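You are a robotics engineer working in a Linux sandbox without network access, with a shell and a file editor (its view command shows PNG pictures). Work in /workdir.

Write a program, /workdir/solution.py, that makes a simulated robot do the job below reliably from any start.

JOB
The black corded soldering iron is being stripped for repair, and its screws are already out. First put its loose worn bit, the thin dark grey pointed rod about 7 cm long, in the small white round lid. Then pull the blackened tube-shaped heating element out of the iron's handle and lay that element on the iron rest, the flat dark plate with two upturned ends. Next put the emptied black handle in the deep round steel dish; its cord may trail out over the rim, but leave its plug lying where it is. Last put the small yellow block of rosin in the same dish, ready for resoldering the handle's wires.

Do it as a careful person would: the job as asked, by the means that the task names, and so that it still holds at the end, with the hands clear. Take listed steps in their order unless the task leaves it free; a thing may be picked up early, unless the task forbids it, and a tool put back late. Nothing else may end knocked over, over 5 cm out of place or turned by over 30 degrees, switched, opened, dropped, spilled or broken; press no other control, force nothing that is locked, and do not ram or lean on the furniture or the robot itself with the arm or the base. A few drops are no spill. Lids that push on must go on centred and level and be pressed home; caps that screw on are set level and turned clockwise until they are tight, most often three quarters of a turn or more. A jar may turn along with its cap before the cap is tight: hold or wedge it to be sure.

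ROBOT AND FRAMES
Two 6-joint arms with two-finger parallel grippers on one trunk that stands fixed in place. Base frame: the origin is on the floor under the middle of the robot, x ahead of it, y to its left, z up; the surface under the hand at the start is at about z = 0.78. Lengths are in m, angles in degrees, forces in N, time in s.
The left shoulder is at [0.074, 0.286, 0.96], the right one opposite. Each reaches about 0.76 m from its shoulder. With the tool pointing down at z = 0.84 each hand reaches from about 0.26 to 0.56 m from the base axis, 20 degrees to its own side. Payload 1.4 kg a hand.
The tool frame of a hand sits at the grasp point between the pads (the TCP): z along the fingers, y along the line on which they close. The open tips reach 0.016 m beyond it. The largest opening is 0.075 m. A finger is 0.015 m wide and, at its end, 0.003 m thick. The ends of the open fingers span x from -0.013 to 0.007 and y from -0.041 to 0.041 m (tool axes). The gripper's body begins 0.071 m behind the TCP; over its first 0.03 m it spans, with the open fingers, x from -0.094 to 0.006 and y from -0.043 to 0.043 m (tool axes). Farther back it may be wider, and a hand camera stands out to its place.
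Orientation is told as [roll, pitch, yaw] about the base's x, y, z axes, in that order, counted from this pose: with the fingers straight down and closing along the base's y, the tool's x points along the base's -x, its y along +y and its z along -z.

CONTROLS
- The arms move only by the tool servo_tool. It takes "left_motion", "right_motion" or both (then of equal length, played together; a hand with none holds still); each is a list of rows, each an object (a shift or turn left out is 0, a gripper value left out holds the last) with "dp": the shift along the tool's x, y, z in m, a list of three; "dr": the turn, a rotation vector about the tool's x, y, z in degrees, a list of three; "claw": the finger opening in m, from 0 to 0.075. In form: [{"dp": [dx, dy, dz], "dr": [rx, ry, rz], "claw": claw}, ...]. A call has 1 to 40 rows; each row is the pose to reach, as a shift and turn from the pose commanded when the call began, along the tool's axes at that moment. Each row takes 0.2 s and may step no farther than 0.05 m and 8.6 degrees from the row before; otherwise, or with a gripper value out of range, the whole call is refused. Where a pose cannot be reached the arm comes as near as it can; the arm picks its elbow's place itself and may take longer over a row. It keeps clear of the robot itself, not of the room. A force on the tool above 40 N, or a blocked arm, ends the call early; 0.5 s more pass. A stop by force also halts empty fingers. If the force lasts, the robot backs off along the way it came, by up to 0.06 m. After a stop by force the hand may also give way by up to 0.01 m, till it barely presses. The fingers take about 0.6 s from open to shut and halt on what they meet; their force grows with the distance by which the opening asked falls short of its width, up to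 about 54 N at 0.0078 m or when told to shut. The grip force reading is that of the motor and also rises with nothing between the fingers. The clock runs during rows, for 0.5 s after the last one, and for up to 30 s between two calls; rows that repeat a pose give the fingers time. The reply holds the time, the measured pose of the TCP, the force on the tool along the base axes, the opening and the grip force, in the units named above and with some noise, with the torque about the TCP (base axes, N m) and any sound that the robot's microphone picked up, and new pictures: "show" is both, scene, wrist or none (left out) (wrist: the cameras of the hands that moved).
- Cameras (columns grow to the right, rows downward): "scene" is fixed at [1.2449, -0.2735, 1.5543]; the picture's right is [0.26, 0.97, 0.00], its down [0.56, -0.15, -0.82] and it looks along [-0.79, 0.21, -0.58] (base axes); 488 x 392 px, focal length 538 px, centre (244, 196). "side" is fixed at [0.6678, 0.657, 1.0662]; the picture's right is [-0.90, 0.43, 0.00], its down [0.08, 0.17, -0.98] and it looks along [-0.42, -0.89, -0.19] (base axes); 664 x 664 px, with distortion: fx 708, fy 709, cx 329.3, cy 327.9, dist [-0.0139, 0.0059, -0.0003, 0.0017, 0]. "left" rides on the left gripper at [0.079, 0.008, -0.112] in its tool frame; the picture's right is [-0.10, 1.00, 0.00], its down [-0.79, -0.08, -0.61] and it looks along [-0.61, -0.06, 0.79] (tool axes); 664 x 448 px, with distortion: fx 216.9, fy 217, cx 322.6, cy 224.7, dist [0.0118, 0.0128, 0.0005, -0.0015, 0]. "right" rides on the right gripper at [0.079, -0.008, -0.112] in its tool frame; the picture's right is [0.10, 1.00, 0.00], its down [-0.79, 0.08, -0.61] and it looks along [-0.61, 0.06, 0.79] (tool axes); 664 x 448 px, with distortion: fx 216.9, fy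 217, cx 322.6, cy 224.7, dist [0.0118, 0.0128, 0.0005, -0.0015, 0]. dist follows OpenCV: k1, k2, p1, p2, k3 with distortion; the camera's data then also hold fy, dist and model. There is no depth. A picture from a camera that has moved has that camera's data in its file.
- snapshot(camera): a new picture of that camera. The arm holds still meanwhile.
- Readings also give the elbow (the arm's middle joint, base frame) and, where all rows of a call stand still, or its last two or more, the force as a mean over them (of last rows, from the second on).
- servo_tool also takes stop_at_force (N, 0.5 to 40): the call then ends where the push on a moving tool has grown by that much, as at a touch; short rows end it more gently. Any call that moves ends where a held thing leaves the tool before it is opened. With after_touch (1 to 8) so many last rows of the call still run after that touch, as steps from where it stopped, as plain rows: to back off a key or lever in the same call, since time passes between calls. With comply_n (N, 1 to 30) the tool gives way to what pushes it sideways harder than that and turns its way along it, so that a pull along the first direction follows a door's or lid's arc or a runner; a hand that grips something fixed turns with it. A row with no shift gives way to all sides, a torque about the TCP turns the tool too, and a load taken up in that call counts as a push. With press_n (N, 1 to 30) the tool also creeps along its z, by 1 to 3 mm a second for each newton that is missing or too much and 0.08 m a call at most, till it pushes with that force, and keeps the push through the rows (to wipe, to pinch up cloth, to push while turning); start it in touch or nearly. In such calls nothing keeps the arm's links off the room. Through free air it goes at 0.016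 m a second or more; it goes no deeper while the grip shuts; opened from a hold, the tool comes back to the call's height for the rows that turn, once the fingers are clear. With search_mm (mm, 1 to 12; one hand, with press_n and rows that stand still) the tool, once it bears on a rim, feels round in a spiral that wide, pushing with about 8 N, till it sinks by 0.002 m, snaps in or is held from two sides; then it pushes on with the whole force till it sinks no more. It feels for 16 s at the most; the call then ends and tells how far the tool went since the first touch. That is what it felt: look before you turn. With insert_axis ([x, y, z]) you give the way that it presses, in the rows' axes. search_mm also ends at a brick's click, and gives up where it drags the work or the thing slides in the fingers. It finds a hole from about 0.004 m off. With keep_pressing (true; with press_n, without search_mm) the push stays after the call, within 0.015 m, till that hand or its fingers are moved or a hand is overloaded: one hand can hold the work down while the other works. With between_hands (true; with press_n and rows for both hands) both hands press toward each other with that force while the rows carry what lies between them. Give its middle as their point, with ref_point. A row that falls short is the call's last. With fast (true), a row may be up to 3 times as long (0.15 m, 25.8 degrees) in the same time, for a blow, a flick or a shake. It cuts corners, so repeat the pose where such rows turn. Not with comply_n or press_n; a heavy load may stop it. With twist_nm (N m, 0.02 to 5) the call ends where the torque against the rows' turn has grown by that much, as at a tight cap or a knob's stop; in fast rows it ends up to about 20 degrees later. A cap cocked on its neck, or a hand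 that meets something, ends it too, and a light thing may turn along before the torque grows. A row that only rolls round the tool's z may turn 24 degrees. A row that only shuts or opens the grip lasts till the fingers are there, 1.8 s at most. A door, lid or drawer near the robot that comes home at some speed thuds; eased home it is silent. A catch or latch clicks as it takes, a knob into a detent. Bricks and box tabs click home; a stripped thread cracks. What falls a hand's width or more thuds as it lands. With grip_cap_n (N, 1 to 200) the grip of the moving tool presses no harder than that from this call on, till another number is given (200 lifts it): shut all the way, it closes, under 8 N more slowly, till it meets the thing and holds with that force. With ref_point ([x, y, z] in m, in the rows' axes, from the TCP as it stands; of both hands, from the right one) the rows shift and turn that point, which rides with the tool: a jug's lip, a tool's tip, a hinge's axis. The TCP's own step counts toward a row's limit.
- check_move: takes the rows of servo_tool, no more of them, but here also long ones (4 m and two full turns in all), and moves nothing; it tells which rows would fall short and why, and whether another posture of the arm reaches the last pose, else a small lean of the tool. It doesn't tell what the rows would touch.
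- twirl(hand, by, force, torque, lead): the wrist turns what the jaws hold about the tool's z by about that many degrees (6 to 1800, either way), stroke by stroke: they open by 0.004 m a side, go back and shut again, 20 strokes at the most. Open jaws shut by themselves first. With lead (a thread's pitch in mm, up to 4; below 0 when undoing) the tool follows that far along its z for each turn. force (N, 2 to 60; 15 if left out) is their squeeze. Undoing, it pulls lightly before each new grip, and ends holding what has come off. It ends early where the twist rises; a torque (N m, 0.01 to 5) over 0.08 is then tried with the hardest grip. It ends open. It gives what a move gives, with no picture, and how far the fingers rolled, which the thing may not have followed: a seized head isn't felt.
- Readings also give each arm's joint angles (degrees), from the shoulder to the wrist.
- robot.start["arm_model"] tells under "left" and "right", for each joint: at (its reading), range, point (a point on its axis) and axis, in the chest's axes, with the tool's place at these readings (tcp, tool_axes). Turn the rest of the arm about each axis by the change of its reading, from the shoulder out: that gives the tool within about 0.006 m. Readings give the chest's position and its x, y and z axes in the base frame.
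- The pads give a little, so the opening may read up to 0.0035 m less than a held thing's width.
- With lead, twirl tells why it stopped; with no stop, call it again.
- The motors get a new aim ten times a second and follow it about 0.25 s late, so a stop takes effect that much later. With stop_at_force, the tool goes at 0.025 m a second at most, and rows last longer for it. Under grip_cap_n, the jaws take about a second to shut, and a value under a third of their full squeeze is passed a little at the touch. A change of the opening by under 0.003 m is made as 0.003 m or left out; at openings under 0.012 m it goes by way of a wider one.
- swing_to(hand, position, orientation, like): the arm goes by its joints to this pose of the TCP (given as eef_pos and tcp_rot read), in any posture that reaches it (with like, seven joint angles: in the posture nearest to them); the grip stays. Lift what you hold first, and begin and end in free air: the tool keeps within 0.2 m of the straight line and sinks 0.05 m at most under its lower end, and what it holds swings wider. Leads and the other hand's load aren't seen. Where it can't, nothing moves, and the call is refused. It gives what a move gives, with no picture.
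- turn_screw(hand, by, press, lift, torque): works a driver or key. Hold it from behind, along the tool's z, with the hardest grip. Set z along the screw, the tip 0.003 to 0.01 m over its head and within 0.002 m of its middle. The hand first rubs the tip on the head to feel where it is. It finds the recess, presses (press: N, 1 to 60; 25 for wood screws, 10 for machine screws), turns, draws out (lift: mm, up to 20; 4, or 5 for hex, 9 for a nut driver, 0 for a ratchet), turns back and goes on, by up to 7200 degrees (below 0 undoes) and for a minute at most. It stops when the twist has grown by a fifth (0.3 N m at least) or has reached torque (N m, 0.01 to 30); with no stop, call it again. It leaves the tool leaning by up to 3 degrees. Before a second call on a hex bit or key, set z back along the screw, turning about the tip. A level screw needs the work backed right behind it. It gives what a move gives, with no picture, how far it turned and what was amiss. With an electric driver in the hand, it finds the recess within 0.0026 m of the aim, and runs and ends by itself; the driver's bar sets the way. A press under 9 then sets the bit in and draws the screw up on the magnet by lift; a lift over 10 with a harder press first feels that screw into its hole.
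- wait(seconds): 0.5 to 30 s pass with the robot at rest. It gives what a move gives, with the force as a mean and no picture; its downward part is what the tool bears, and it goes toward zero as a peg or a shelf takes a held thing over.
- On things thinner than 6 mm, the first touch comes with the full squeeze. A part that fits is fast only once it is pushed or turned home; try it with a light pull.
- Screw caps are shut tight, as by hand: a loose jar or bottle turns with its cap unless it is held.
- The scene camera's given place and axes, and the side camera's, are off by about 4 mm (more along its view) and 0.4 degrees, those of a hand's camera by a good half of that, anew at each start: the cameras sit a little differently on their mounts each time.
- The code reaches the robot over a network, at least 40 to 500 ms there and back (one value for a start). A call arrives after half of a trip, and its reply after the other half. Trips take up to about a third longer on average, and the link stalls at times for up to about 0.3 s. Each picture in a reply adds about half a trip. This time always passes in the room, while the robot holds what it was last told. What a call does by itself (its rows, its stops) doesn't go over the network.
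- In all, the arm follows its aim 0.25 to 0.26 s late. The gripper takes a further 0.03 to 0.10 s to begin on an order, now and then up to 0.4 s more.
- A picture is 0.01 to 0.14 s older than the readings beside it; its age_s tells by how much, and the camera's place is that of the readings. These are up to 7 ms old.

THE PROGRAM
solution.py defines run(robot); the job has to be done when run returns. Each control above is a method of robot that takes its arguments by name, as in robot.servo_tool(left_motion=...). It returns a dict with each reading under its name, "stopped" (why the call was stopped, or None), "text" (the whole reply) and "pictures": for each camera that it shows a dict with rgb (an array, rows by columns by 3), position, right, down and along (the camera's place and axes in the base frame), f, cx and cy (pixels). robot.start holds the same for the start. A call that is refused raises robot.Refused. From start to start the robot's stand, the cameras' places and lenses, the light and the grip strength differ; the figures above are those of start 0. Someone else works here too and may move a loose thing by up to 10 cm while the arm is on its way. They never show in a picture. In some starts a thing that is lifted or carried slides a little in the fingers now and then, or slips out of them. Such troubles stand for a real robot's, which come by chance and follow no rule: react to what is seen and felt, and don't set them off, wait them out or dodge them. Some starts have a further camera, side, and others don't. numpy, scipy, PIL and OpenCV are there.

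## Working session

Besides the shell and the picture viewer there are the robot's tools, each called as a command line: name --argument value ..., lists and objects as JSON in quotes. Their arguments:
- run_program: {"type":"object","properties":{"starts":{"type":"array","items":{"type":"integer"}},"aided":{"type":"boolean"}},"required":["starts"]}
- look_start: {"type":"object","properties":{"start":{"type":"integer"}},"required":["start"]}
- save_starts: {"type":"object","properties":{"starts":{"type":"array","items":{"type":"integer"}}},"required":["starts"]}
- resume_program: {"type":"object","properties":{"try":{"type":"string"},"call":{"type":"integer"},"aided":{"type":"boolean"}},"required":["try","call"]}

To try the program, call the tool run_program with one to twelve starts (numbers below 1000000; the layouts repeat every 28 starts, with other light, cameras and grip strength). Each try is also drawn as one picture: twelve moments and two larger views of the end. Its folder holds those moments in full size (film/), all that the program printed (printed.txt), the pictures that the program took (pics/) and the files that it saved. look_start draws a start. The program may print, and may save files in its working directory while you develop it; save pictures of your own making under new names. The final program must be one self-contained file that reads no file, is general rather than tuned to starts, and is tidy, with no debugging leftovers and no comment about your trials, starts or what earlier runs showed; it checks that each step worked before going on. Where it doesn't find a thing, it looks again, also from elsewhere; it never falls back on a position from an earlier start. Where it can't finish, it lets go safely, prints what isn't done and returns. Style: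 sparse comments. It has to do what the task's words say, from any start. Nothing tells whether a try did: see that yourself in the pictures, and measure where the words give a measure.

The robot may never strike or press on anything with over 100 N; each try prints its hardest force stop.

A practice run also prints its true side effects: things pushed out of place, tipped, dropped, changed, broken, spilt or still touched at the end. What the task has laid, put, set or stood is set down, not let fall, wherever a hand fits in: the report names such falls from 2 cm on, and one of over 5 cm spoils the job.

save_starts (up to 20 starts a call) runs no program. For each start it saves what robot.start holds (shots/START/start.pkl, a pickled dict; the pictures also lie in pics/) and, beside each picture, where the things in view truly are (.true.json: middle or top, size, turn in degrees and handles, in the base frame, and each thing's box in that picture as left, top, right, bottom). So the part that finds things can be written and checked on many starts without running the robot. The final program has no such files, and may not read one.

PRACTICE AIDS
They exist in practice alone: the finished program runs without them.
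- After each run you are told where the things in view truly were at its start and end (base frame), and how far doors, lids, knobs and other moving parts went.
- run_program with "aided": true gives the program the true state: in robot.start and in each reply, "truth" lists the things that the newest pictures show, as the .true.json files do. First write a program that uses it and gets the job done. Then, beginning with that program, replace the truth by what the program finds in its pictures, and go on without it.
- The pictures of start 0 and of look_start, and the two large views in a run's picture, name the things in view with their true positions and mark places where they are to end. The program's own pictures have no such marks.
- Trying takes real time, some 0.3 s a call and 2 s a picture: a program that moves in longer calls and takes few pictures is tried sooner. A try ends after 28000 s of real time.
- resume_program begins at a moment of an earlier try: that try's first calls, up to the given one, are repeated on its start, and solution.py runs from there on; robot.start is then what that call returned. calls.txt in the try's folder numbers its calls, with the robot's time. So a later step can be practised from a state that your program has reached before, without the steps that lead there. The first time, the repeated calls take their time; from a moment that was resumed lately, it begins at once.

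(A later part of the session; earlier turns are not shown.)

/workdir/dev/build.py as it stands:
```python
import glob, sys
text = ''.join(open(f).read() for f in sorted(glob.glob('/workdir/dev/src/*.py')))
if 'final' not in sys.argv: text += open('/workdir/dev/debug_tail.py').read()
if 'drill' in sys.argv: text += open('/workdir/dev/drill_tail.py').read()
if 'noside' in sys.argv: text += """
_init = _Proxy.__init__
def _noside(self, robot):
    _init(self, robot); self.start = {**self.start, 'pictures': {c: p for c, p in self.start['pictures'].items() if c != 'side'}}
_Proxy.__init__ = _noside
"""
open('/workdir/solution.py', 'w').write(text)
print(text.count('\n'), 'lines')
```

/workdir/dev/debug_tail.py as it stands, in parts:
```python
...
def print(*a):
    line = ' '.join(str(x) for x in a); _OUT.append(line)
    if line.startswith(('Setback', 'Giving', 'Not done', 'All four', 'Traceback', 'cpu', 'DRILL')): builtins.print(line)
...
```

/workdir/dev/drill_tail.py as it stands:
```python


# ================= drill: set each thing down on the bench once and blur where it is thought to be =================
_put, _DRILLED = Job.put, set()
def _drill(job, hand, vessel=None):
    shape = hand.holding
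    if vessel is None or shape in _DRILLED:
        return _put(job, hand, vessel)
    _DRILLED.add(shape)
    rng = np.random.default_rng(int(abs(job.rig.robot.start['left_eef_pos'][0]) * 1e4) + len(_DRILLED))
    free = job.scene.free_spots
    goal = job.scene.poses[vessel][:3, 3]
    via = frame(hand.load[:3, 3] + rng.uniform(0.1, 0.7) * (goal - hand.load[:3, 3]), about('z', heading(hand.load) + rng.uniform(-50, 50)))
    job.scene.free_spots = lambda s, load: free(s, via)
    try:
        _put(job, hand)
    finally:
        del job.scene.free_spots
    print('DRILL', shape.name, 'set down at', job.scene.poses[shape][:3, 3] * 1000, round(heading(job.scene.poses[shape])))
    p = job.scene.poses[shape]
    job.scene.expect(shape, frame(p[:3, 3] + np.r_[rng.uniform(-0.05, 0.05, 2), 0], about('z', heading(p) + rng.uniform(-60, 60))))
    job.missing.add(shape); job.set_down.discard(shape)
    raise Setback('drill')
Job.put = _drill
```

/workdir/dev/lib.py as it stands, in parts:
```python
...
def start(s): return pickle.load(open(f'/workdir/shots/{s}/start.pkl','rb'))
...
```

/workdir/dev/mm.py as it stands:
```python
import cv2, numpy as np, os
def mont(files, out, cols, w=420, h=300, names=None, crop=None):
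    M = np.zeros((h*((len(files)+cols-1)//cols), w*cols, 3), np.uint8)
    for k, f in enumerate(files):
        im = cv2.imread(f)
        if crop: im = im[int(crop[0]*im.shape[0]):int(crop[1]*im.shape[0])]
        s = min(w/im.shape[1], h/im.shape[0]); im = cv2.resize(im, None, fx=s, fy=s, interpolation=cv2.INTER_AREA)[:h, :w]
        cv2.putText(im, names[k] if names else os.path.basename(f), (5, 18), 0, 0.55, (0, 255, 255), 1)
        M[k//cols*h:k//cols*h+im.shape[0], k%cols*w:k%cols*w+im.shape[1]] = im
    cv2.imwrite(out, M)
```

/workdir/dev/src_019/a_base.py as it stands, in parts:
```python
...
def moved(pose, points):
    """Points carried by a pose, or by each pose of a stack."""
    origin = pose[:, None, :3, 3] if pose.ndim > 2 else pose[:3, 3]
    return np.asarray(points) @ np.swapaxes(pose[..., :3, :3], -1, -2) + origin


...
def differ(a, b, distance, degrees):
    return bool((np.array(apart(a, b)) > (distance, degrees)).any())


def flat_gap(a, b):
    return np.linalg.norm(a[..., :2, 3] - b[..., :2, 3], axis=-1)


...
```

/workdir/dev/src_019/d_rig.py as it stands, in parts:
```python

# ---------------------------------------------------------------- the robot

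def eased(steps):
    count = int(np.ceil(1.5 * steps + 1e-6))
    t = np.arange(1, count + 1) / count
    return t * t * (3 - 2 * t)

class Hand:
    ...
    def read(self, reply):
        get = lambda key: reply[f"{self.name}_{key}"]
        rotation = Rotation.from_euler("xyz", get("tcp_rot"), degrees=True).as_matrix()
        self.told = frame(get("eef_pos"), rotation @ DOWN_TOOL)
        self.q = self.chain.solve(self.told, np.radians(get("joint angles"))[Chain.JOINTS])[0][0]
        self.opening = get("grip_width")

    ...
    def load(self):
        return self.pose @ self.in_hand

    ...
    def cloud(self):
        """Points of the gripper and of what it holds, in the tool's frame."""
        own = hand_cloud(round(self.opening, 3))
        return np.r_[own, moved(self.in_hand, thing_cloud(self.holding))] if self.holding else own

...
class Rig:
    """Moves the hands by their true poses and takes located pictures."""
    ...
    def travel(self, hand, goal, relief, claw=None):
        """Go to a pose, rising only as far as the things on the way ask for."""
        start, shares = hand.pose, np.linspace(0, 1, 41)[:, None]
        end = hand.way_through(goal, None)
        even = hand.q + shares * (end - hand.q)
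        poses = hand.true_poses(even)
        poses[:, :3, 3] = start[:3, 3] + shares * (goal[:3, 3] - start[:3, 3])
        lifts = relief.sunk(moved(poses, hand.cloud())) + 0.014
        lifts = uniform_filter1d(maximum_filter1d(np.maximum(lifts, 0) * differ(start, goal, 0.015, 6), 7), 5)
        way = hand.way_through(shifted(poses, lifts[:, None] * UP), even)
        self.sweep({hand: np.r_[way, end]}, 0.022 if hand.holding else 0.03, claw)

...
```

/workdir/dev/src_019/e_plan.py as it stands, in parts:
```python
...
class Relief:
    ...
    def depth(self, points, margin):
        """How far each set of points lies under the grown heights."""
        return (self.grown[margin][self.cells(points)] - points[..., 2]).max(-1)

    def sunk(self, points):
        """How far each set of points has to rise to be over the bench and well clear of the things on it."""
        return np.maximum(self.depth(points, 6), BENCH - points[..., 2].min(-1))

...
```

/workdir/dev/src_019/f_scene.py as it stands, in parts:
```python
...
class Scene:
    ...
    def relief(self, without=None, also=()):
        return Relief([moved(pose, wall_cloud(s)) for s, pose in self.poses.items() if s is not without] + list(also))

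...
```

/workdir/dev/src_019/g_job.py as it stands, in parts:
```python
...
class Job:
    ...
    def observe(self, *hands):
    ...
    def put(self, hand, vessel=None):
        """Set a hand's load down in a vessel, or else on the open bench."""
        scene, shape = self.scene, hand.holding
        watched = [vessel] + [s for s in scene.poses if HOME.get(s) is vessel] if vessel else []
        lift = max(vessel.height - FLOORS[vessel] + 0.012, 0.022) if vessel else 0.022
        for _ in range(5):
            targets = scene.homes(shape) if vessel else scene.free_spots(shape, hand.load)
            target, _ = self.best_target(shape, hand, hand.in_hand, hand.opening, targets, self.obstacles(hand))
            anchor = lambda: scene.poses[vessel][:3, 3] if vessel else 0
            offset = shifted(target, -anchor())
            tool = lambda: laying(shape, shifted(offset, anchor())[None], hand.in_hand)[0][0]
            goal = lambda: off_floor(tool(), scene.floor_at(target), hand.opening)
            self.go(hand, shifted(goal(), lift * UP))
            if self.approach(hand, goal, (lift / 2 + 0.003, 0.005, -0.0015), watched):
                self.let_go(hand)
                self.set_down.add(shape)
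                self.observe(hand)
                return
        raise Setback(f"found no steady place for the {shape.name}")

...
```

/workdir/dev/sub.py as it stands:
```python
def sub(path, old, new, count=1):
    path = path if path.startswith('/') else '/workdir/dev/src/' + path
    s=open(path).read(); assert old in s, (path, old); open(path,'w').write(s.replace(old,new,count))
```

View /workdir/dev/m1.png

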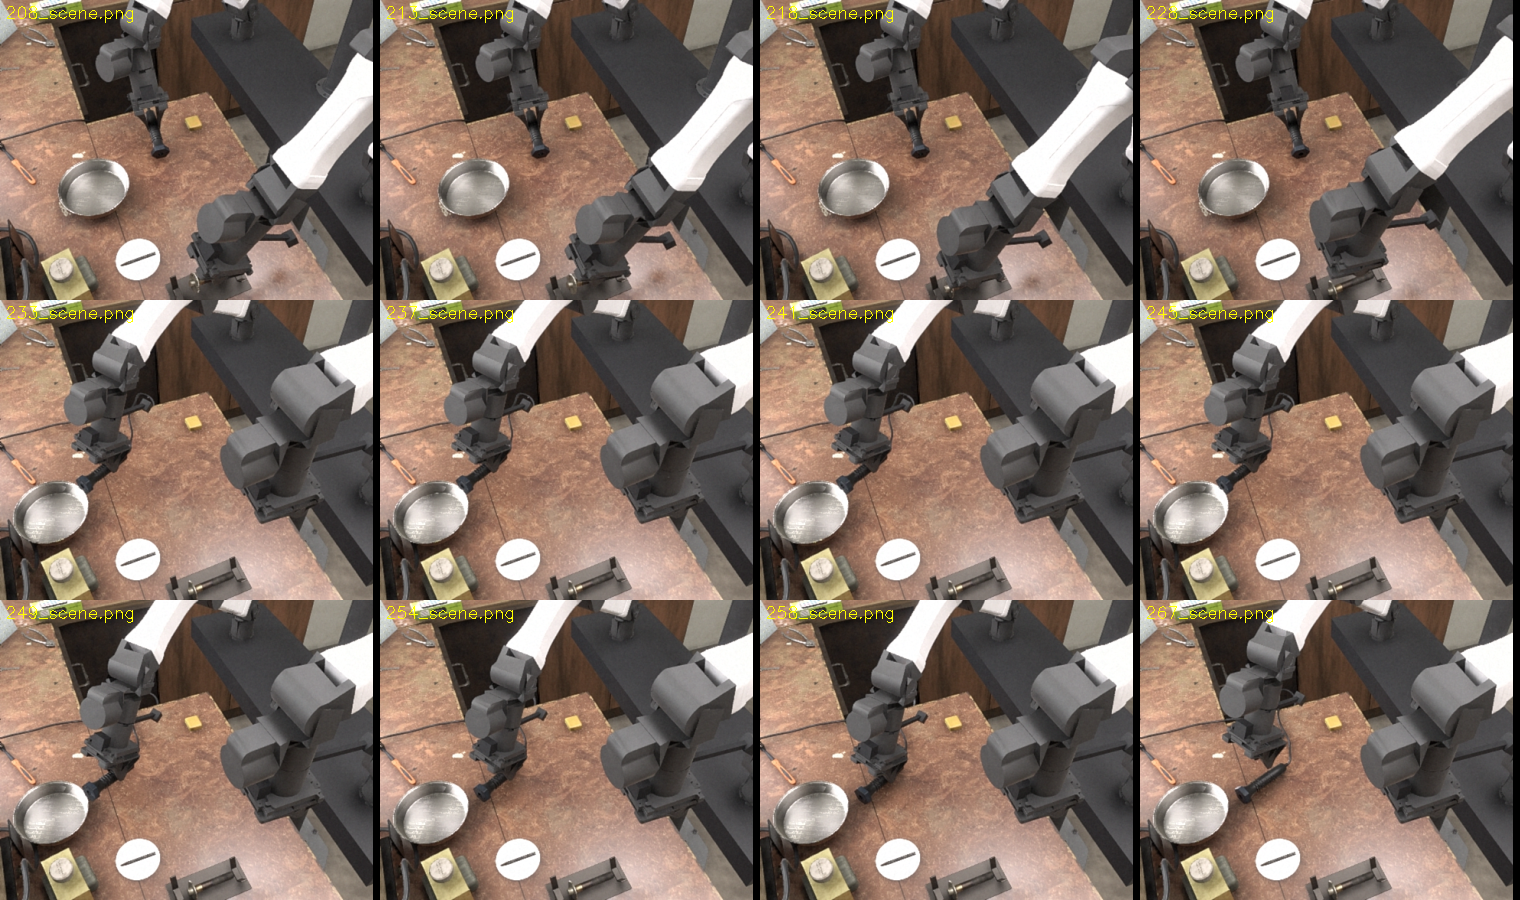

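```bash
cd /workdir; ls runs/019_start96754/pics/*.png | xargs -n1 basename | awk -F_ '$1>=100 && $1<=240' | grep right | tr '\n' ' '; python3 - <<'EOF'
import sys; sys.path.insert(0, 'dev')
from mm import mont
import glob, os
p = 'runs/019_start96754/pics/'
r = [f for f in sorted(glob.glob(p + '*_right.png')) if 100 <= int(os.path.basename(f)[:3]) <= 233]
mont([r[0], r[-2], r[-1], p + '108_side.png', p + '229_side.png', p + '234_side.png'], 'dev/m1.png', 3, 500, 420)
EOF
```

```text
106_right.png 114_right.png 156_right.png 165_right.png 185_right.png 232_right.png 236_right.png 240_right.png 
```

View /workdir/dev/m1.png

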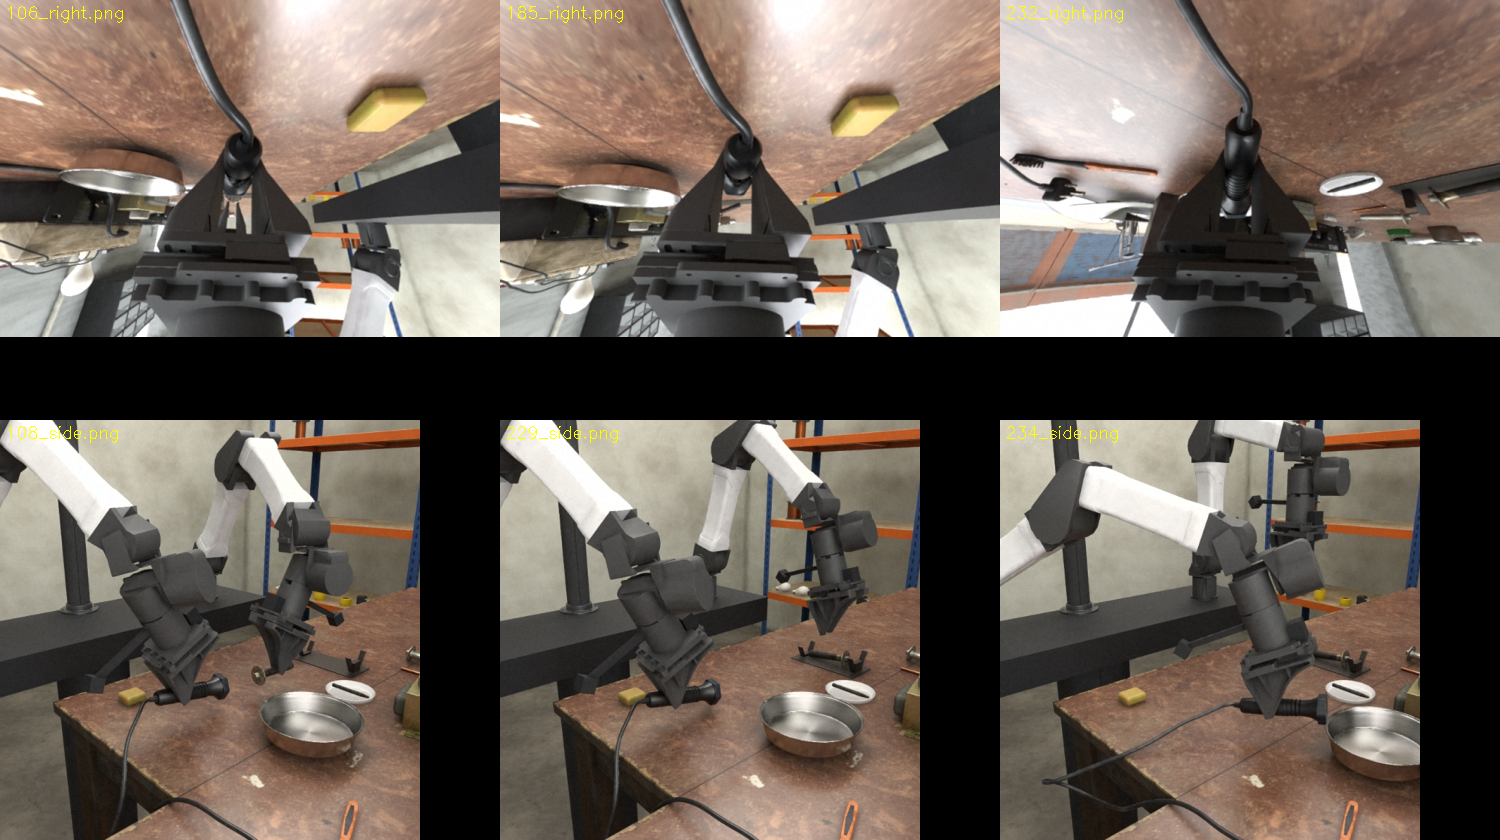

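```bash
cd /workdir; python3 - <<'EOF'
import json, numpy as np
np.set_printoptions(suppress=True, precision=3)
p = 'runs/019_start96754/pics/'
for n in ('106', '114', '156', '165', '185', '232', '236', '240'):
    d = json.load(open(p + n + '_right.json'))
    R = np.array([d['right'], d['down'], d['along']]).T
    M = np.array([[0.10, 1.0, 0], [-0.79, 0.08, -0.61], [-0.61, 0.06, 0.79]]).T
    u, _, v = np.linalg.svd(M); M = u @ v
    T = R @ M.T
    print(n, np.array(d['position']) - T @ [0.079, -0.008, -0.112], 'z axis', T[:, 2])
EOF
python3 dev/build.py
```

```text
106 [ 0.415 -0.075  0.837] z axis [ 0.021  0.572 -0.82 ]
114 [ 0.411 -0.078  0.835] z axis [ 0.01   0.56  -0.829]
156 [ 0.408 -0.08   0.833] z axis [ 0.001  0.553 -0.833]
165 [ 0.407 -0.081  0.832] z axis [-0.004  0.55  -0.835]
185 [ 0.405 -0.082  0.831] z axis [-0.01   0.546 -0.837]
232 [0.531 0.004 0.834] z axis [ 0.357  0.242 -0.902]
236 [0.531 0.004 0.833] z axis [ 0.357  0.242 -0.902]
240 [0.531 0.004 0.833] z axis [ 0.357  0.242 -0.902]
1779 lines
```

run_program --starts '[96754,441190]' --aided true

```text
start 96754: the program ran to its end; ended at 304 s after 194 calls; force stops 0; side effects: none; picture: runs/020_start96754/film.png
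truly, at the start (base frame, m): old soldering bit middle [0.346, 0.1, 0.783], turned -90.0 degrees; cloudy tub lid middle [0.54, 0.22, 0.785], turned -90.0 degrees; soldering iron middle [0.375, 0.009, 0.796], turned 58.0 degrees; steel parts dish middle [0.58, 0.04, 0.801], turned -90.0 degrees; block of rosin middle [0.3, -0.08, 0.788], turned -90.0 degrees; iron heating element middle [0.461, -0.044, 0.803], turned 58.0 degrees; soldering iron rest middle [0.43, 0.32, 0.8], turned -90.0 degrees; soldering iron cord middle [0.468, -0.149, 0.773]; fan capacitor middle [0.676, 0.221, 0.849], turned -90.0 degrees; mains transformer middle [0.67, 0.227, 0.81], turned -79.0 degrees; new pointed soldering bit middle [0.586, 0.4, 0.783], turned -90.0 degrees
truly, at the end (base frame, m): old soldering bit middle [0.54, 0.22, 0.787], turned -90.0 degrees; cloudy tub lid middle [0.54, 0.22, 0.785], turned -90.0 degrees; soldering iron middle [0.578, 0.035, 0.819], turned 116.0 degrees; steel parts dish middle [0.58, 0.04, 0.801], turned -90.0 degrees; block of rosin middle [0.566, 0.073, 0.802], turned -66.0 degrees; iron heating element middle [0.433, 0.32, 0.796], turned -89.0 degrees; soldering iron rest middle [0.43, 0.32, 0.8], turned -90.0 degrees; soldering iron cord middle [0.516, -0.174, 0.779]; new pointed soldering bit middle [0.586, 0.4, 0.783], turned -90.0 degrees; spare heating element middle [0.578, 0.459, 0.793], turned 60.0 degrees; stick of solder middle [0.59, 0.52, 0.782], turned -84.0 degrees; fan capacitor middle [0.676, 0.221, 0.849], turned -90.0 degrees; mains transformer middle [0.67, 0.227, 0.81], turned -79.0 degrees; spare fuse carrier middle [0.683, 0.41, 0.787], turned -80.0 degrees
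truly, parts that move: amplifier treble knob turns from -135 (shut) to 135 (open) degrees: -0 at the start, -0 to -0 on the way, -0 at the end; amplifier bass knob turns from -135 (shut) to 135 (open) degrees: -0 at the start, -0 to -0 on the way, -0 at the end
All four steps are done.
cpu 51 calls 195 pictures 117

start 441190: the program ran to its end; ended at 297 s after 201 calls; force stops 0; side effects: none; picture: runs/020_start441190/film.png
truly, at the start (base frame, m): old soldering bit middle [0.346, 0.1, 0.783], turned -90.0 degrees; cloudy tub lid middle [0.54, 0.22, 0.785], turned -90.0 degrees; soldering iron middle [0.375, 0.009, 0.796], turned 58.0 degrees; steel parts dish middle [0.58, 0.04, 0.801], turned -90.0 degrees; block of rosin middle [0.3, -0.08, 0.788], turned -90.0 degrees; iron heating element middle [0.461, -0.044, 0.803], turned 58.0 degrees; soldering iron rest middle [0.43, 0.32, 0.8], turned -90.0 degrees; soldering iron cord middle [0.468, -0.149, 0.773]; fan capacitor middle [0.676, 0.221, 0.849], turned -90.0 degrees; mains transformer middle [0.67, 0.227, 0.81], turned -79.0 degrees; new pointed soldering bit middle [0.586, 0.4, 0.783], turned -90.0 degrees
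truly, at the end (base frame, m): old soldering bit middle [0.54, 0.221, 0.787], turned -90.0 degrees; cloudy tub lid middle [0.54, 0.22, 0.785], turned -90.0 degrees; soldering iron middle [0.582, 0.037, 0.819], turned 107.0 degrees; steel parts dish middle [0.583, 0.042, 0.801], turned -90.0 degrees; block of rosin middle [0.573, 0.076, 0.802], turned -73.0 degrees; iron heating element middle [0.435, 0.322, 0.796], turned -90.0 degrees; soldering iron rest middle [0.43, 0.32, 0.8], turned -90.0 degrees; soldering iron cord middle [0.514, -0.167, 0.779]; new pointed soldering bit middle [0.586, 0.4, 0.783], turned -90.0 degrees; spare heating element middle [0.578, 0.459, 0.793], turned 60.0 degrees; stick of solder middle [0.59, 0.52, 0.782], turned -84.0 degrees; fan capacitor middle [0.676, 0.221, 0.849], turned -90.0 degrees; mains transformer middle [0.67, 0.227, 0.81], turned -79.0 degrees; spare fuse carrier middle [0.683, 0.41, 0.787], turned -80.0 degrees
truly, parts that move: amplifier treble knob turns from -135 (shut) to 135 (open) degrees: -0 at the start, -0 to -0 on the way, -0 at the end; amplifier bass knob turns from -135 (shut) to 135 (open) degrees: -0 at the start, -0 to -0 on the way, -0 at the end
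All four steps are done.
cpu 51 calls 202 pictures 117
```

```bash
cd /workdir; grep -n "deliver\|put\b\|^put\|== " runs/020_start96754/debug.txt | head -20; echo; python3 - <<'EOF'
import re
for s in ('96754',):
    L = open(f'runs/020_start{s}/debug.txt').read().splitlines()
    i = next(k for k, l in enumerate(L) if 'deliver' in l and 'handle' in l)
    j = next(k for k, l in enumerate(L) if 'deliver' in l and 'rosin' in l)
    print([l[:100] for l in L if l.startswith('map')])
    for l in [l for l in L[:i] if ' right ' in l][-5:] + L[i:j][:26]: print(l[:210])
EOF
```

```text
20:== pick bit
36:== put left lid
54:== strip
55:== pick iron
92:== pull_apart
109:== put left rest
130:== put right dish
151:== pick rosin
171:== put left dish
191:== review
195:== wind_up
Traceback (most recent call last):
  File "<stdin>", line 4, in <module>
StopIteration
```

```bash
cd /workdir; sed -n '100,108p;130,150p' runs/020_start96754/debug.txt | cut -c1-200; grep '^map' runs/020_start96754/debug.txt | cut -c1-250; echo; awk '/== put right dish/{f=1} /== pick rosin/{f=0} f' runs/020_start441190/debug.txt | cut -c1-190
```

```text
   [93] t=154.8 right rows=3 pos=[424.4 -40.4 841.9] rot=[1.8, -36.6, 83.4] F=[2.4, 8.9, -4.5] w=24.1  miss=[2.2 6.  1.9]
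   [94] t=156.2 left rows=3 pos=[445.9 143.6 818.5] rot=[0.0, -26.6, -98.1] F=[2.4, -0.5, 0.1] w=13.7  miss=[ 4.7 32.4 -6.8] heard=pop
   [94] t=156.2 right rows=3 pos=[420.2 -66.9 838.3] rot=[4.1, -32.4, 80.5] F=[3.6, 1.9, -2.5] w=24.1  miss=[ -1.9 -19.7  -3.1] heard=pop
   [95] t=157.5 left rows=3 pos=[445.  139.6 820.2] rot=[0.1, -32.4, -99.1] F=[2.1, -0.6, -0.9] w=13.7  miss=[ 0.7  0.9 -0.4]
   [95] t=157.5 right rows=3 pos=[417.  -75.7 841.5] rot=[3.0, -34.8, 82.2] F=[6.7, 3.7, -1.2] w=24.1  miss=[-2.3 -1.3 -1.8]
     look[96] left shift=[-0.6 -1.4  0.1] 0.3deg keys=12
     look[96] right shift=[-0.   0.2  0.1] 0.1deg keys=12
       HELD element [440.2 129.4 813.2] h=84 s=-1 err=[0.2 1.4 0.2] [0.48, 0.67, 0.67] in_hand [-9.2 -0.  12.9] -30.0
       HELD handle [419.1 -51.8 831.9] h=84 s=-10 err=[ 0.1  1.2 -0.1] [0.58, 0.75, 0.76] in_hand [-18.6   0.   18.6] 41.7
== put right dish
   [122] t=200.1 right rows=23 pos=[552.6  16.2 859.7] rot=[2.5, -35.5, 28.9] F=[6.8, 3.3, 0.3] w=24.1  miss=[-4.7 -2.8 -6.5]
     look[123] right shift=[ 0.2 -2.3 -0.6] 0.4deg keys=13
       HELD handle [573.6  27.2 850.4] h=30 s=-7 err=[0.6 0.2 0.4] [0.68, 0.71, 0.7] in_hand [-18.    0.   19.2] 41.7
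   [126] t=204.1 right rows=2 pos=[554.2  18.7 854.8] rot=[2.0, -35.9, 29.5] F=[-5.5, -4.0, 0.4] w=24.1  miss=[-3.5 -3.  -4.6]
   [127] t=205.4 right rows=2 pos=[554.5  19.6 847.5] rot=[2.0, -36.3, 29.5] F=[1.2, 0.2, 0.5] w=24.1  miss=[-3.2 -2.1 -3.1]
     look[128] right shift=[ 0.3 -0.2 -0.1] 0.1deg keys=13
       HELD handle [575.7  30.6 838.9] h=30 s=-7 err=[ 0.7  0.6 -0.1] [0.65, 0.67, 0.68] in_hand [-18.1   0.   19. ] 41.7
   [131] t=209.3 right rows=2 pos=[554.6  19.7 844.3] rot=[2.0, -36.5, 29.7] F=[1.5, 0.2, 1.7] w=24.1  miss=[-3.  -2.4 -3.1]
   [132] t=210.7 right rows=3 pos=[555.9  21.2 833.4] rot=[2.0, -37.2, 29.6] F=[2.3, 0.7, 1.6] w=24.1  miss=[-1.7 -1.   0.9]
   [133] t=211.6 right rows=1 pos=[556.8  21.7 830.4] rot=[2.0, -37.2, 29.6] F=[-8.8, -5.6, -1.4] w=24.1  miss=[-0.8 -0.5 -2.1]
   [134] t=212.6 right rows=1 pos=[557.7  20.7 830.9] rot=[2.2, -37.2, 29.3] F=[-2.2, -1.8, -1.4] w=24.1  miss=[ 0.1 -1.5 -1.6]
     look[135] right shift=[-0.5  0.8  0.1] 0.1deg keys=13
       HELD handle [577.5  32.9 822.6] h=30 s=-6 err=[-0.5 -0.1  0.6] [0.58, 0.62, 0.62] in_hand [-17.6  -0.   18.6] 41.7
   [138] t=216.6 right rows=2 pos=[558.5  20.7 827.9] rot=[2.3, -37.4, 29.2] F=[0.8, 0.5, 2.0] w=24.1  miss=[-0.3 -1.1  2. ]
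   [139] t=217.5 right rows=1 pos=[558.6  22.1 827.1] rot=[2.1, -37.5, 29.6] F=[-6.0, -3.9, 0.5] w=24.1  miss=[-0.2  0.3  1.2]
   [140] t=218.5 right rows=1 pos=[558.   21.8 827.9] rot=[2.1, -37.4, 29.6] F=[-6.7, -4.7, -0.8] w=24.1 
   [141] t=219.8 right rows=3 pos=[560.2  23.  828.8] rot=[2.2, -38.0, 29.5] F=[2.8, 1.1, 0.0] w=34.9 
   [142] t=222.6 right rows=10 pos=[562.1  23.8 890.5] rot=[2.2, -38.7, 29.5] F=[-0.6, 0.0, -2.3] w=34.9  miss=[1.9 1.  1.7]
     look[143] right shift=[-0.3  0.2 -1. ] 0.1deg keys=13
       handle [578.3  35.5 819. ] h=26 s=-5 err=[0.3 0.5 0. ] [0.59] 
map scene right left side left right left right left right [('left', array([ 0. , -0.3,  0.4,  0.3,  0.3,  3.2])), ('right', array([ 0.7, -0.2,  0.4,  0.5,  2.2,  0.2]))]

== put right dish
   [132] t=199.6 right rows=25 pos=[547.4  22.2 865.4] rot=[1.8, -34.9, 31.1] F=[-5.3, -3.6, -1.0] w=24.1  miss=[-6.3 -3.4 -7.6]
     look[133] right shift=[-0.8 -2.4 -0.5] 0.3deg keys=13
       HELD handle [571.1  26.8 850.1] h=30 s=-8 err=[-0.9  0.8  0.1] [0.72, 0.74, 0.74] in_hand [-19.5  -0.   17.8] 38.8
   [136] t=203.1 right rows=2 pos=[553.5  27.1 861.3] rot=[1.6, -36.3, 30.8] F=[-12.0, -9.0, -2.1] w=24.1  miss=[-1.  -1.4 -4.6]
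   [137] t=204.2 right rows=2 pos=[551.8  27.  851.7] rot=[1.3, -36.1, 31.1] F=[6.9, 3.7, -0.1] w=24.1  miss=[-2.8 -1.7 -5.6]
     look[138] right shift=[-0.  -0.2 -0.3] 0.1deg keys=13
       HELD handle [575.7  31.3 836. ] h=30 s=-6 err=[-0.3  0.3 -0. ] [0.64, 0.66, 0.66] in_hand [-19.7  -0.   18. ] 38.8
   [141] t=208.2 right rows=4 pos=[553.1  27.8 837.5] rot=[1.3, -36.5, 31.2] F=[-4.7, -3.1, 0.4] w=24.1  miss=[-1.5 -1.4 -2.1]
   [142] t=209.3 right rows=2 pos=[553.7  30.1 836.7] rot=[1.9, -36.9, 31.1] F=[-0.9, -0.4, 0.3] w=24.1  miss=[-0.9  0.9 -2.9]
   [143] t=210.4 right rows=2 pos=[553.   29.7 836.9] rot=[1.7, -36.8, 30.9] F=[-6.8, -5.0, -1.9] w=24.1  miss=[-1.6  0.5 -2.7]
     look[144] right shift=[ 0.1  0.3 -0.5] 0.1deg keys=13
       HELD handle [569.1  29.3 819.9] h=30 s=-14 err=[-8.9 -3.7 -2.1] [0.46, 0.6, 0.57] in_hand [-10.8  -0.   14.1] 46.8
   [147] t=215.9 right rows=12 pos=[559.1  32.3 841. ] rot=[1.1, -44.5, 31.0] F=[5.1, 2.8, 1.3] w=24.1  miss=[-2.7 -0.9  2.3]
   [148] t=217.4 right rows=4 pos=[559.7  30.8 839.1] rot=[1.2, -44.6, 30.9] F=[-5.9, -4.4, 4.1] w=24.1  miss=[-2.2 -2.5  4.7]
   [149] t=218.6 right rows=2 pos=[560.8  31.8 838.6] rot=[1.3, -44.9, 30.9] F=[-9.1, -5.5, 7.0] w=24.1  miss=[-1.1 -1.5  4.2]
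   [150] t=219.5 right rows=1 pos=[561.7  34.7 838.6] rot=[1.2, -45.2, 31.2] F=[-9.3, -5.3, 5.8] w=24.1  miss=[-0.2  1.4  4.2]
   [151] t=220.6 right rows=2 pos=[561.7  34.7 840.8] rot=[1.2, -45.2, 31.2] F=[-3.5, -3.7, 1.0] w=24.1 
   [152] t=221.9 right rows=3 pos=[563.2  35.7 842.1] rot=[1.7, -45.6, 31.1] F=[0.8, 0.7, 0.8] w=35.2 
   [153] t=224.6 right rows=10 pos=[565.1  35.3 904.2] rot=[1.5, -46.1, 31.1] F=[-1.0, -1.0, -3.0] w=35.2  miss=[2.3 0.6 2. ]
     look[154] right shift=[-0.9  1.3 -0.4] 0.1deg keys=13
       dish [583.3  43.3 822. ] h=0 s=0 err=[0.3 1.3] [0.74] 
       handle [588.8  40.1 819. ] h=17 s=-5 err=[6.8 3.1 0. ] [0.28, 0.33, 0.36, 0.3, 0.2, 0.19, 0.18] 
```

```bash
cd /workdir; cat > solution.py <<'EOF'
def run(robot):
    r = robot.servo_tool(right_motion=[{}, {}], show="both")
    for k in ("right_eef_pos", "right_tcp_rot", "right_contact_force", "right_wrist_torque", "right_grip_width", "right_joint angles"):
        print(k, robot.start.get(k), r[k])
    for t in r.get("truth") or []:
        if t["name"] in ("soldering iron", "steel parts dish"):
            print({k: v for k, v in t.items() if k not in ("box",)})
EOF
```

```text
(no output)
```

resume_program --try "019_start96754" --call 218 --aided true

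```text
start 96754: the program ran to its end; ended at 331 s after 1 calls; force stops 0; side effects: soldering iron is still touched; picture: runs/021_start96754/film.png
truly, at the start (base frame, m): old soldering bit middle [0.346, 0.1, 0.783], turned -90.0 degrees; cloudy tub lid middle [0.54, 0.22, 0.785], turned -90.0 degrees; soldering iron middle [0.375, 0.009, 0.796], turned 58.0 degrees; steel parts dish middle [0.58, 0.04, 0.801], turned -90.0 degrees; block of rosin middle [0.3, -0.08, 0.788], turned -90.0 degrees; iron heating element middle [0.461, -0.044, 0.803], turned 58.0 degrees; soldering iron rest middle [0.43, 0.32, 0.8], turned -90.0 degrees; soldering iron cord middle [0.468, -0.149, 0.773]; fan capacitor middle [0.676, 0.221, 0.849], turned -90.0 degrees; mains transformer middle [0.67, 0.227, 0.81], turned -79.0 degrees; new pointed soldering bit middle [0.586, 0.4, 0.783], turned -90.0 degrees
truly, at the end (base frame, m): old soldering bit middle [0.54, 0.221, 0.787], turned -90.0 degrees; cloudy tub lid middle [0.54, 0.22, 0.785], turned -90.0 degrees; soldering iron middle [0.407, -0.059, 0.821], turned 172.0 degrees; steel parts dish middle [0.58, 0.04, 0.801], turned -90.0 degrees; block of rosin middle [0.298, -0.083, 0.788], turned -91.0 degrees; soldering iron cord middle [0.532, -0.215, 0.735]; iron heating element middle [0.429, 0.321, 0.796], turned -91.0 degrees; soldering iron rest middle [0.433, 0.32, 0.8], turned -89.0 degrees; old toothbrush middle [0.735, -0.121, 0.787], turned -68.0 degrees; new pointed soldering bit middle [0.586, 0.4, 0.783], turned -90.0 degrees; spare heating element middle [0.578, 0.459, 0.793], turned 60.0 degrees; fan capacitor middle [0.676, 0.221, 0.849], turned -90.0 degrees; mains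 transformer middle [0.67, 0.227, 0.81], turned -79.0 degrees; stick of solder middle [0.59, 0.52, 0.782], turned -84.0 degrees; steel block with two bores middle [0.837, 0.007, 0.839], turned -90.0 degrees; spare fuse carrier middle [0.683, 0.41, 0.787], turned -80.0 degrees
truly, parts that move: amplifier treble knob turns from -135 (shut) to 135 (open) degrees: -0 at the start, -0 to -0 on the way, -0 at the end; amplifier bass knob turns from -135 (shut) to 135 (open) degrees: -0 at the start, -0 to -0 on the way, -0 at the end
right_eef_pos [0.4042, -0.0817, 0.8297] [0.4042, -0.0817, 0.8296]
right_tcp_rot [6.3, -32.3, 79.5] [6.3, -32.3, 79.5]
right_contact_force [-1.3, -0.4, -0.2] [-0.4, 0.3, -0.8]
right_wrist_torque [0.0, -0.02, -0.04] [0.02, 0.01, 0.0]
right_grip_width 0.0241 0.0241
right_joint angles [25.0, 29.9, 0.0, 103.5, 32.0, 60.3, -52.4] [25.0, 29.9, 0.0, 103.5, 32.0, 60.3, -52.4]
{'name': 'soldering iron', 'centre': [0.407, -0.059, 0.821], 'size': [0.045, 0.039, 0.125], 'yaw': 172.0, 'tilt': 99, 'foot_top_z': [0.791, 0.852]}
{'name': 'steel parts dish', 'centre': [0.58, 0.04, 0.801], 'size': [0.15, 0.146, 0.042], 'yaw': -90.0, 'tilt': 0, 'foot_top_z': [0.78, 0.822]}
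```

resume_program --try "019_start96754" --call 219 --aided true

```text
start 96754: the program ran to its end; ended at 338 s after 1 calls; force stops 0; side effects: parts dish was pushed out of place; soldering iron is still touched; picture: runs/022_start96754/film.png
truly, at the start (base frame, m): old soldering bit middle [0.346, 0.1, 0.783], turned -90.0 degrees; cloudy tub lid middle [0.54, 0.22, 0.785], turned -90.0 degrees; soldering iron middle [0.375, 0.009, 0.796], turned 58.0 degrees; steel parts dish middle [0.58, 0.04, 0.801], turned -90.0 degrees; block of rosin middle [0.3, -0.08, 0.788], turned -90.0 degrees; iron heating element middle [0.461, -0.044, 0.803], turned 58.0 degrees; soldering iron rest middle [0.43, 0.32, 0.8], turned -90.0 degrees; soldering iron cord middle [0.468, -0.149, 0.773]; fan capacitor middle [0.676, 0.221, 0.849], turned -90.0 degrees; mains transformer middle [0.67, 0.227, 0.81], turned -79.0 degrees; new pointed soldering bit middle [0.586, 0.4, 0.783], turned -90.0 degrees
truly, at the end (base frame, m): old soldering bit middle [0.54, 0.221, 0.787], turned -90.0 degrees; cloudy tub lid middle [0.54, 0.22, 0.785], turned -90.0 degrees; soldering iron middle [0.55, 0.013, 0.83], turned 119.0 degrees; steel parts dish middle [0.675, 0.068, 0.801], turned -86.0 degrees; block of rosin middle [0.298, -0.083, 0.788], turned -91.0 degrees; soldering iron cord middle [0.512, -0.19, 0.772]; iron heating element middle [0.429, 0.321, 0.796], turned -91.0 degrees; old toothbrush middle [0.735, -0.121, 0.787], turned -68.0 degrees; soldering iron rest middle [0.433, 0.32, 0.8], turned -89.0 degrees; fan capacitor middle [0.676, 0.221, 0.849], turned -90.0 degrees; mains transformer middle [0.67, 0.227, 0.81], turned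 -79.0 degrees; steel block with two bores middle [0.837, 0.007, 0.839], turned -90.0 degrees; stiff test lead middle [0.786, 0.137, 0.935]; stiff test lead middle [0.794, 0.144, 0.921]; soldering iron plug middle [0.843, -0.16, 0.8], turned -165.0 degrees; new pointed soldering bit middle [0.586, 0.4, 0.783], turned -90.0 degrees
right_eef_pos [0.5318, 0.0031, 0.8337] [0.5318, 0.0031, 0.8337]
right_tcp_rot [1.9, -25.5, 29.3] [1.9, -25.5, 29.3]
right_contact_force [-10.0, -6.8, -0.6] [-8.2, -6.4, 0.0]
right_wrist_torque [0.06, -0.04, 0.01] [0.08, -0.02, 0.04]
right_grip_width 0.0238 0.0238
right_joint angles [32.4, 58.9, 0.0, 51.1, 44.5, 89.5, 2.8] [32.4, 58.9, 0.0, 51.1, 44.5, 89.5, 2.8]
{'name': 'soldering iron', 'centre': [0.55, 0.013, 0.83], 'size': [0.045, 0.039, 0.125], 'yaw': 119.0, 'tilt': 86, 'foot_top_z': [0.802, 0.857]}
{'name': 'steel parts dish', 'centre': [0.675, 0.068, 0.801], 'size': [0.15, 0.146, 0.042], 'yaw': -86.0, 'tilt': 0, 'foot_top_z': [0.78, 0.822]}
```

```bash
cd /workdir; cp dev/final_v2.py solution.py; wc -l solution.py
```

```text
1632 solution.py
```

```bash
cd /workdir; cat > /tmp/edit.py <<'EOF'
exec(open('/workdir/dev/sub.py').read())
sub('d_rig.py', '''        """Go to a pose, rising only as far as the things on the way ask for."""
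''', '''        """Go to a pose, rising in good time but only as far as the things on the way ask for."""
''')
sub('d_rig.py', '''        lifts = relief.sunk(moved(poses, hand.cloud())) + 0.014
        lifts = uniform_filter1d(maximum_filter1d(np.maximum(lifts, 0) * differ(start, goal, 0.015, 6), 7), 5)
''', '''        heights, ahead = poses[:, 2, 3], int(RUN_UP / (flat_gap(start, goal) / len(poses) + 0.001)) + 2
        needed = maximum_filter1d(heights + relief.sunk(moved(poses, hand.cloud())) + HEADROOM, 2 * ahead + 1)
        lifts = uniform_filter1d(np.maximum(needed - heights, 0) * differ(start, goal, 0.015, 6), 5)
''')
sub('d_rig.py', '''# ---------------------------------------------------------------- the robot

def eased''', '''# ---------------------------------------------------------------- the robot

HEADROOM, RUN_UP = 0.022, 0.04


def eased''')
sub('g_job.py', '''                self.set_down.add(shape)
                self.observe(hand)
''', '''                self.set_down.add(shape)
                self.observe(*(h for h in self.hands if h is hand or h.holding))
''')
EOF
python3 /tmp/edit.py; python3 dev/build.py; sed -n '/^def _announce/,$p' dev/debug_tail.py | head -60; cat dev/e12.py | head -40
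```

```text
1783 lines
def _announce(name):
    inner = getattr(Job, name)
    def outer(self, *a, **k):
        print('==', name, *[x.name for x in a if hasattr(x, 'name')])
        return inner(self, *a, **k)
    setattr(Job, name, outer)


Rig.locate = _located
_wrap(Rig, 'view_of', _viewed)
_wrap(Rig, 'map_bench', _mapped)
_wrap(Job, 'observe', _state)
_wrap(Job, 'survey', _state)
_wrap(Scene, 'search', lambda sc, out, shape, v: v and print('       search', shape.name, sc.sure(shape), _SCORES.get(shape.name, [])[-10:]))
_wrap(Job, 'choose_grasp', lambda job, out, shape, *a: print('GRASP', shape.name, round(out[0], 2), *((out[1].name, out[2][:3, 3] * 1000, out[2][:3, 2] * 10, out[3]) if out[1] else ())))
for _n in ('pick', 'put', 'strip', 'pull_apart', 'review', 'recover', 'wind_up'): _announce(_n)
_run = run


def run(robot):
    t0 = time.process_time()
    try:
        _run(_Proxy(robot))
    except Exception:
        print(traceback.format_exc())
    finally:
        print('cpu', round(time.process_time() - t0), 'calls', len([e for e in _LOG if e[0] != 'state']), 'pictures', len(_VIEWS))
        pickle.dump((_LOG, _VIEWS), open('log.pkl', 'wb'))
        open('debug.txt', 'w').write('\n'.join(_OUT) + '\n')
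# per-run maxima: true displacement of things not held, forces, estimate errors
import sys,glob,pickle,numpy as np
np.set_printoptions(suppress=True,precision=1,linewidth=200,legacy='1.25')
NAMES={'bit': 'old soldering bit', 'iron': 'soldering iron', 'handle': 'soldering iron', 'element': 'iron heating element','rosin': 'block of rosin', 'lid': 'cloudy tub lid', 'dish': 'steel parts dish', 'rest': 'soldering iron rest'}
for pat in sys.argv[1:]:
  for d in sorted(glob.glob(f'/workdir/runs/{pat}*')):
    log,_=pickle.load(open(d+'/log.pkl','rb')); worst={}; F=[]; n=0
    for name,k,r in log:
        if name=='state':
            for s,p in {**r['poses'],**r['held']}.items():
                t=r['truth'].get(NAMES[s])
                if t: 
                    e=np.linalg.norm(p[:2,3]-t['centre'][:2])*1000
                    if e>worst.get(s,(0,))[0]: worst[s]=(round(e),k)
        elif name!='start':
            n+=1
            for h in ('left','right'):
                if h+'_contact_force' in r: F.append((round(abs(r[h+'_contact_force'][2]),1),n,h))
    print(d.split('/')[-1],worst,sorted(F)[-3:])
```

```bash
cd /workdir; cat > dev/gap_tail.py <<'EOF'

_travel, _servo = Rig.travel, Rig.servo
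_WATCH = []
def _servo_split(rig, paths, claw=None, show="none"):
    if not _WATCH: return _servo(rig, paths, claw, show)
    (hand, path), = paths.items()
    for k in range(0, len(path), 2):
        r = _servo(rig, {hand: path[k:k + 2]}, claw, show)
        pts = moved(hand.pose, hand.cloud())
        _WATCH.append(-_WATCH[0].depth(pts, 1))
    return r
def _travel_watched(rig, hand, goal, relief, claw=None):
    if not hand.holding: return _travel(rig, hand, goal, relief, claw)
    _WATCH[:] = [relief]
    try: _travel(rig, hand, goal, relief, claw)
    finally:
        print('GAP', hand.holding.name, [int(g * 1000) if g < 0.2 else None for g in _WATCH[1:]])
        _WATCH.clear()
Rig.servo, Rig.travel = _servo_split, _travel_watched
EOF
python3 dev/build.py; cat dev/gap_tail.py >> solution.py; python3 -c "import ast;ast.parse(open('solution.py').read())"
```

```text
1783 lines
```

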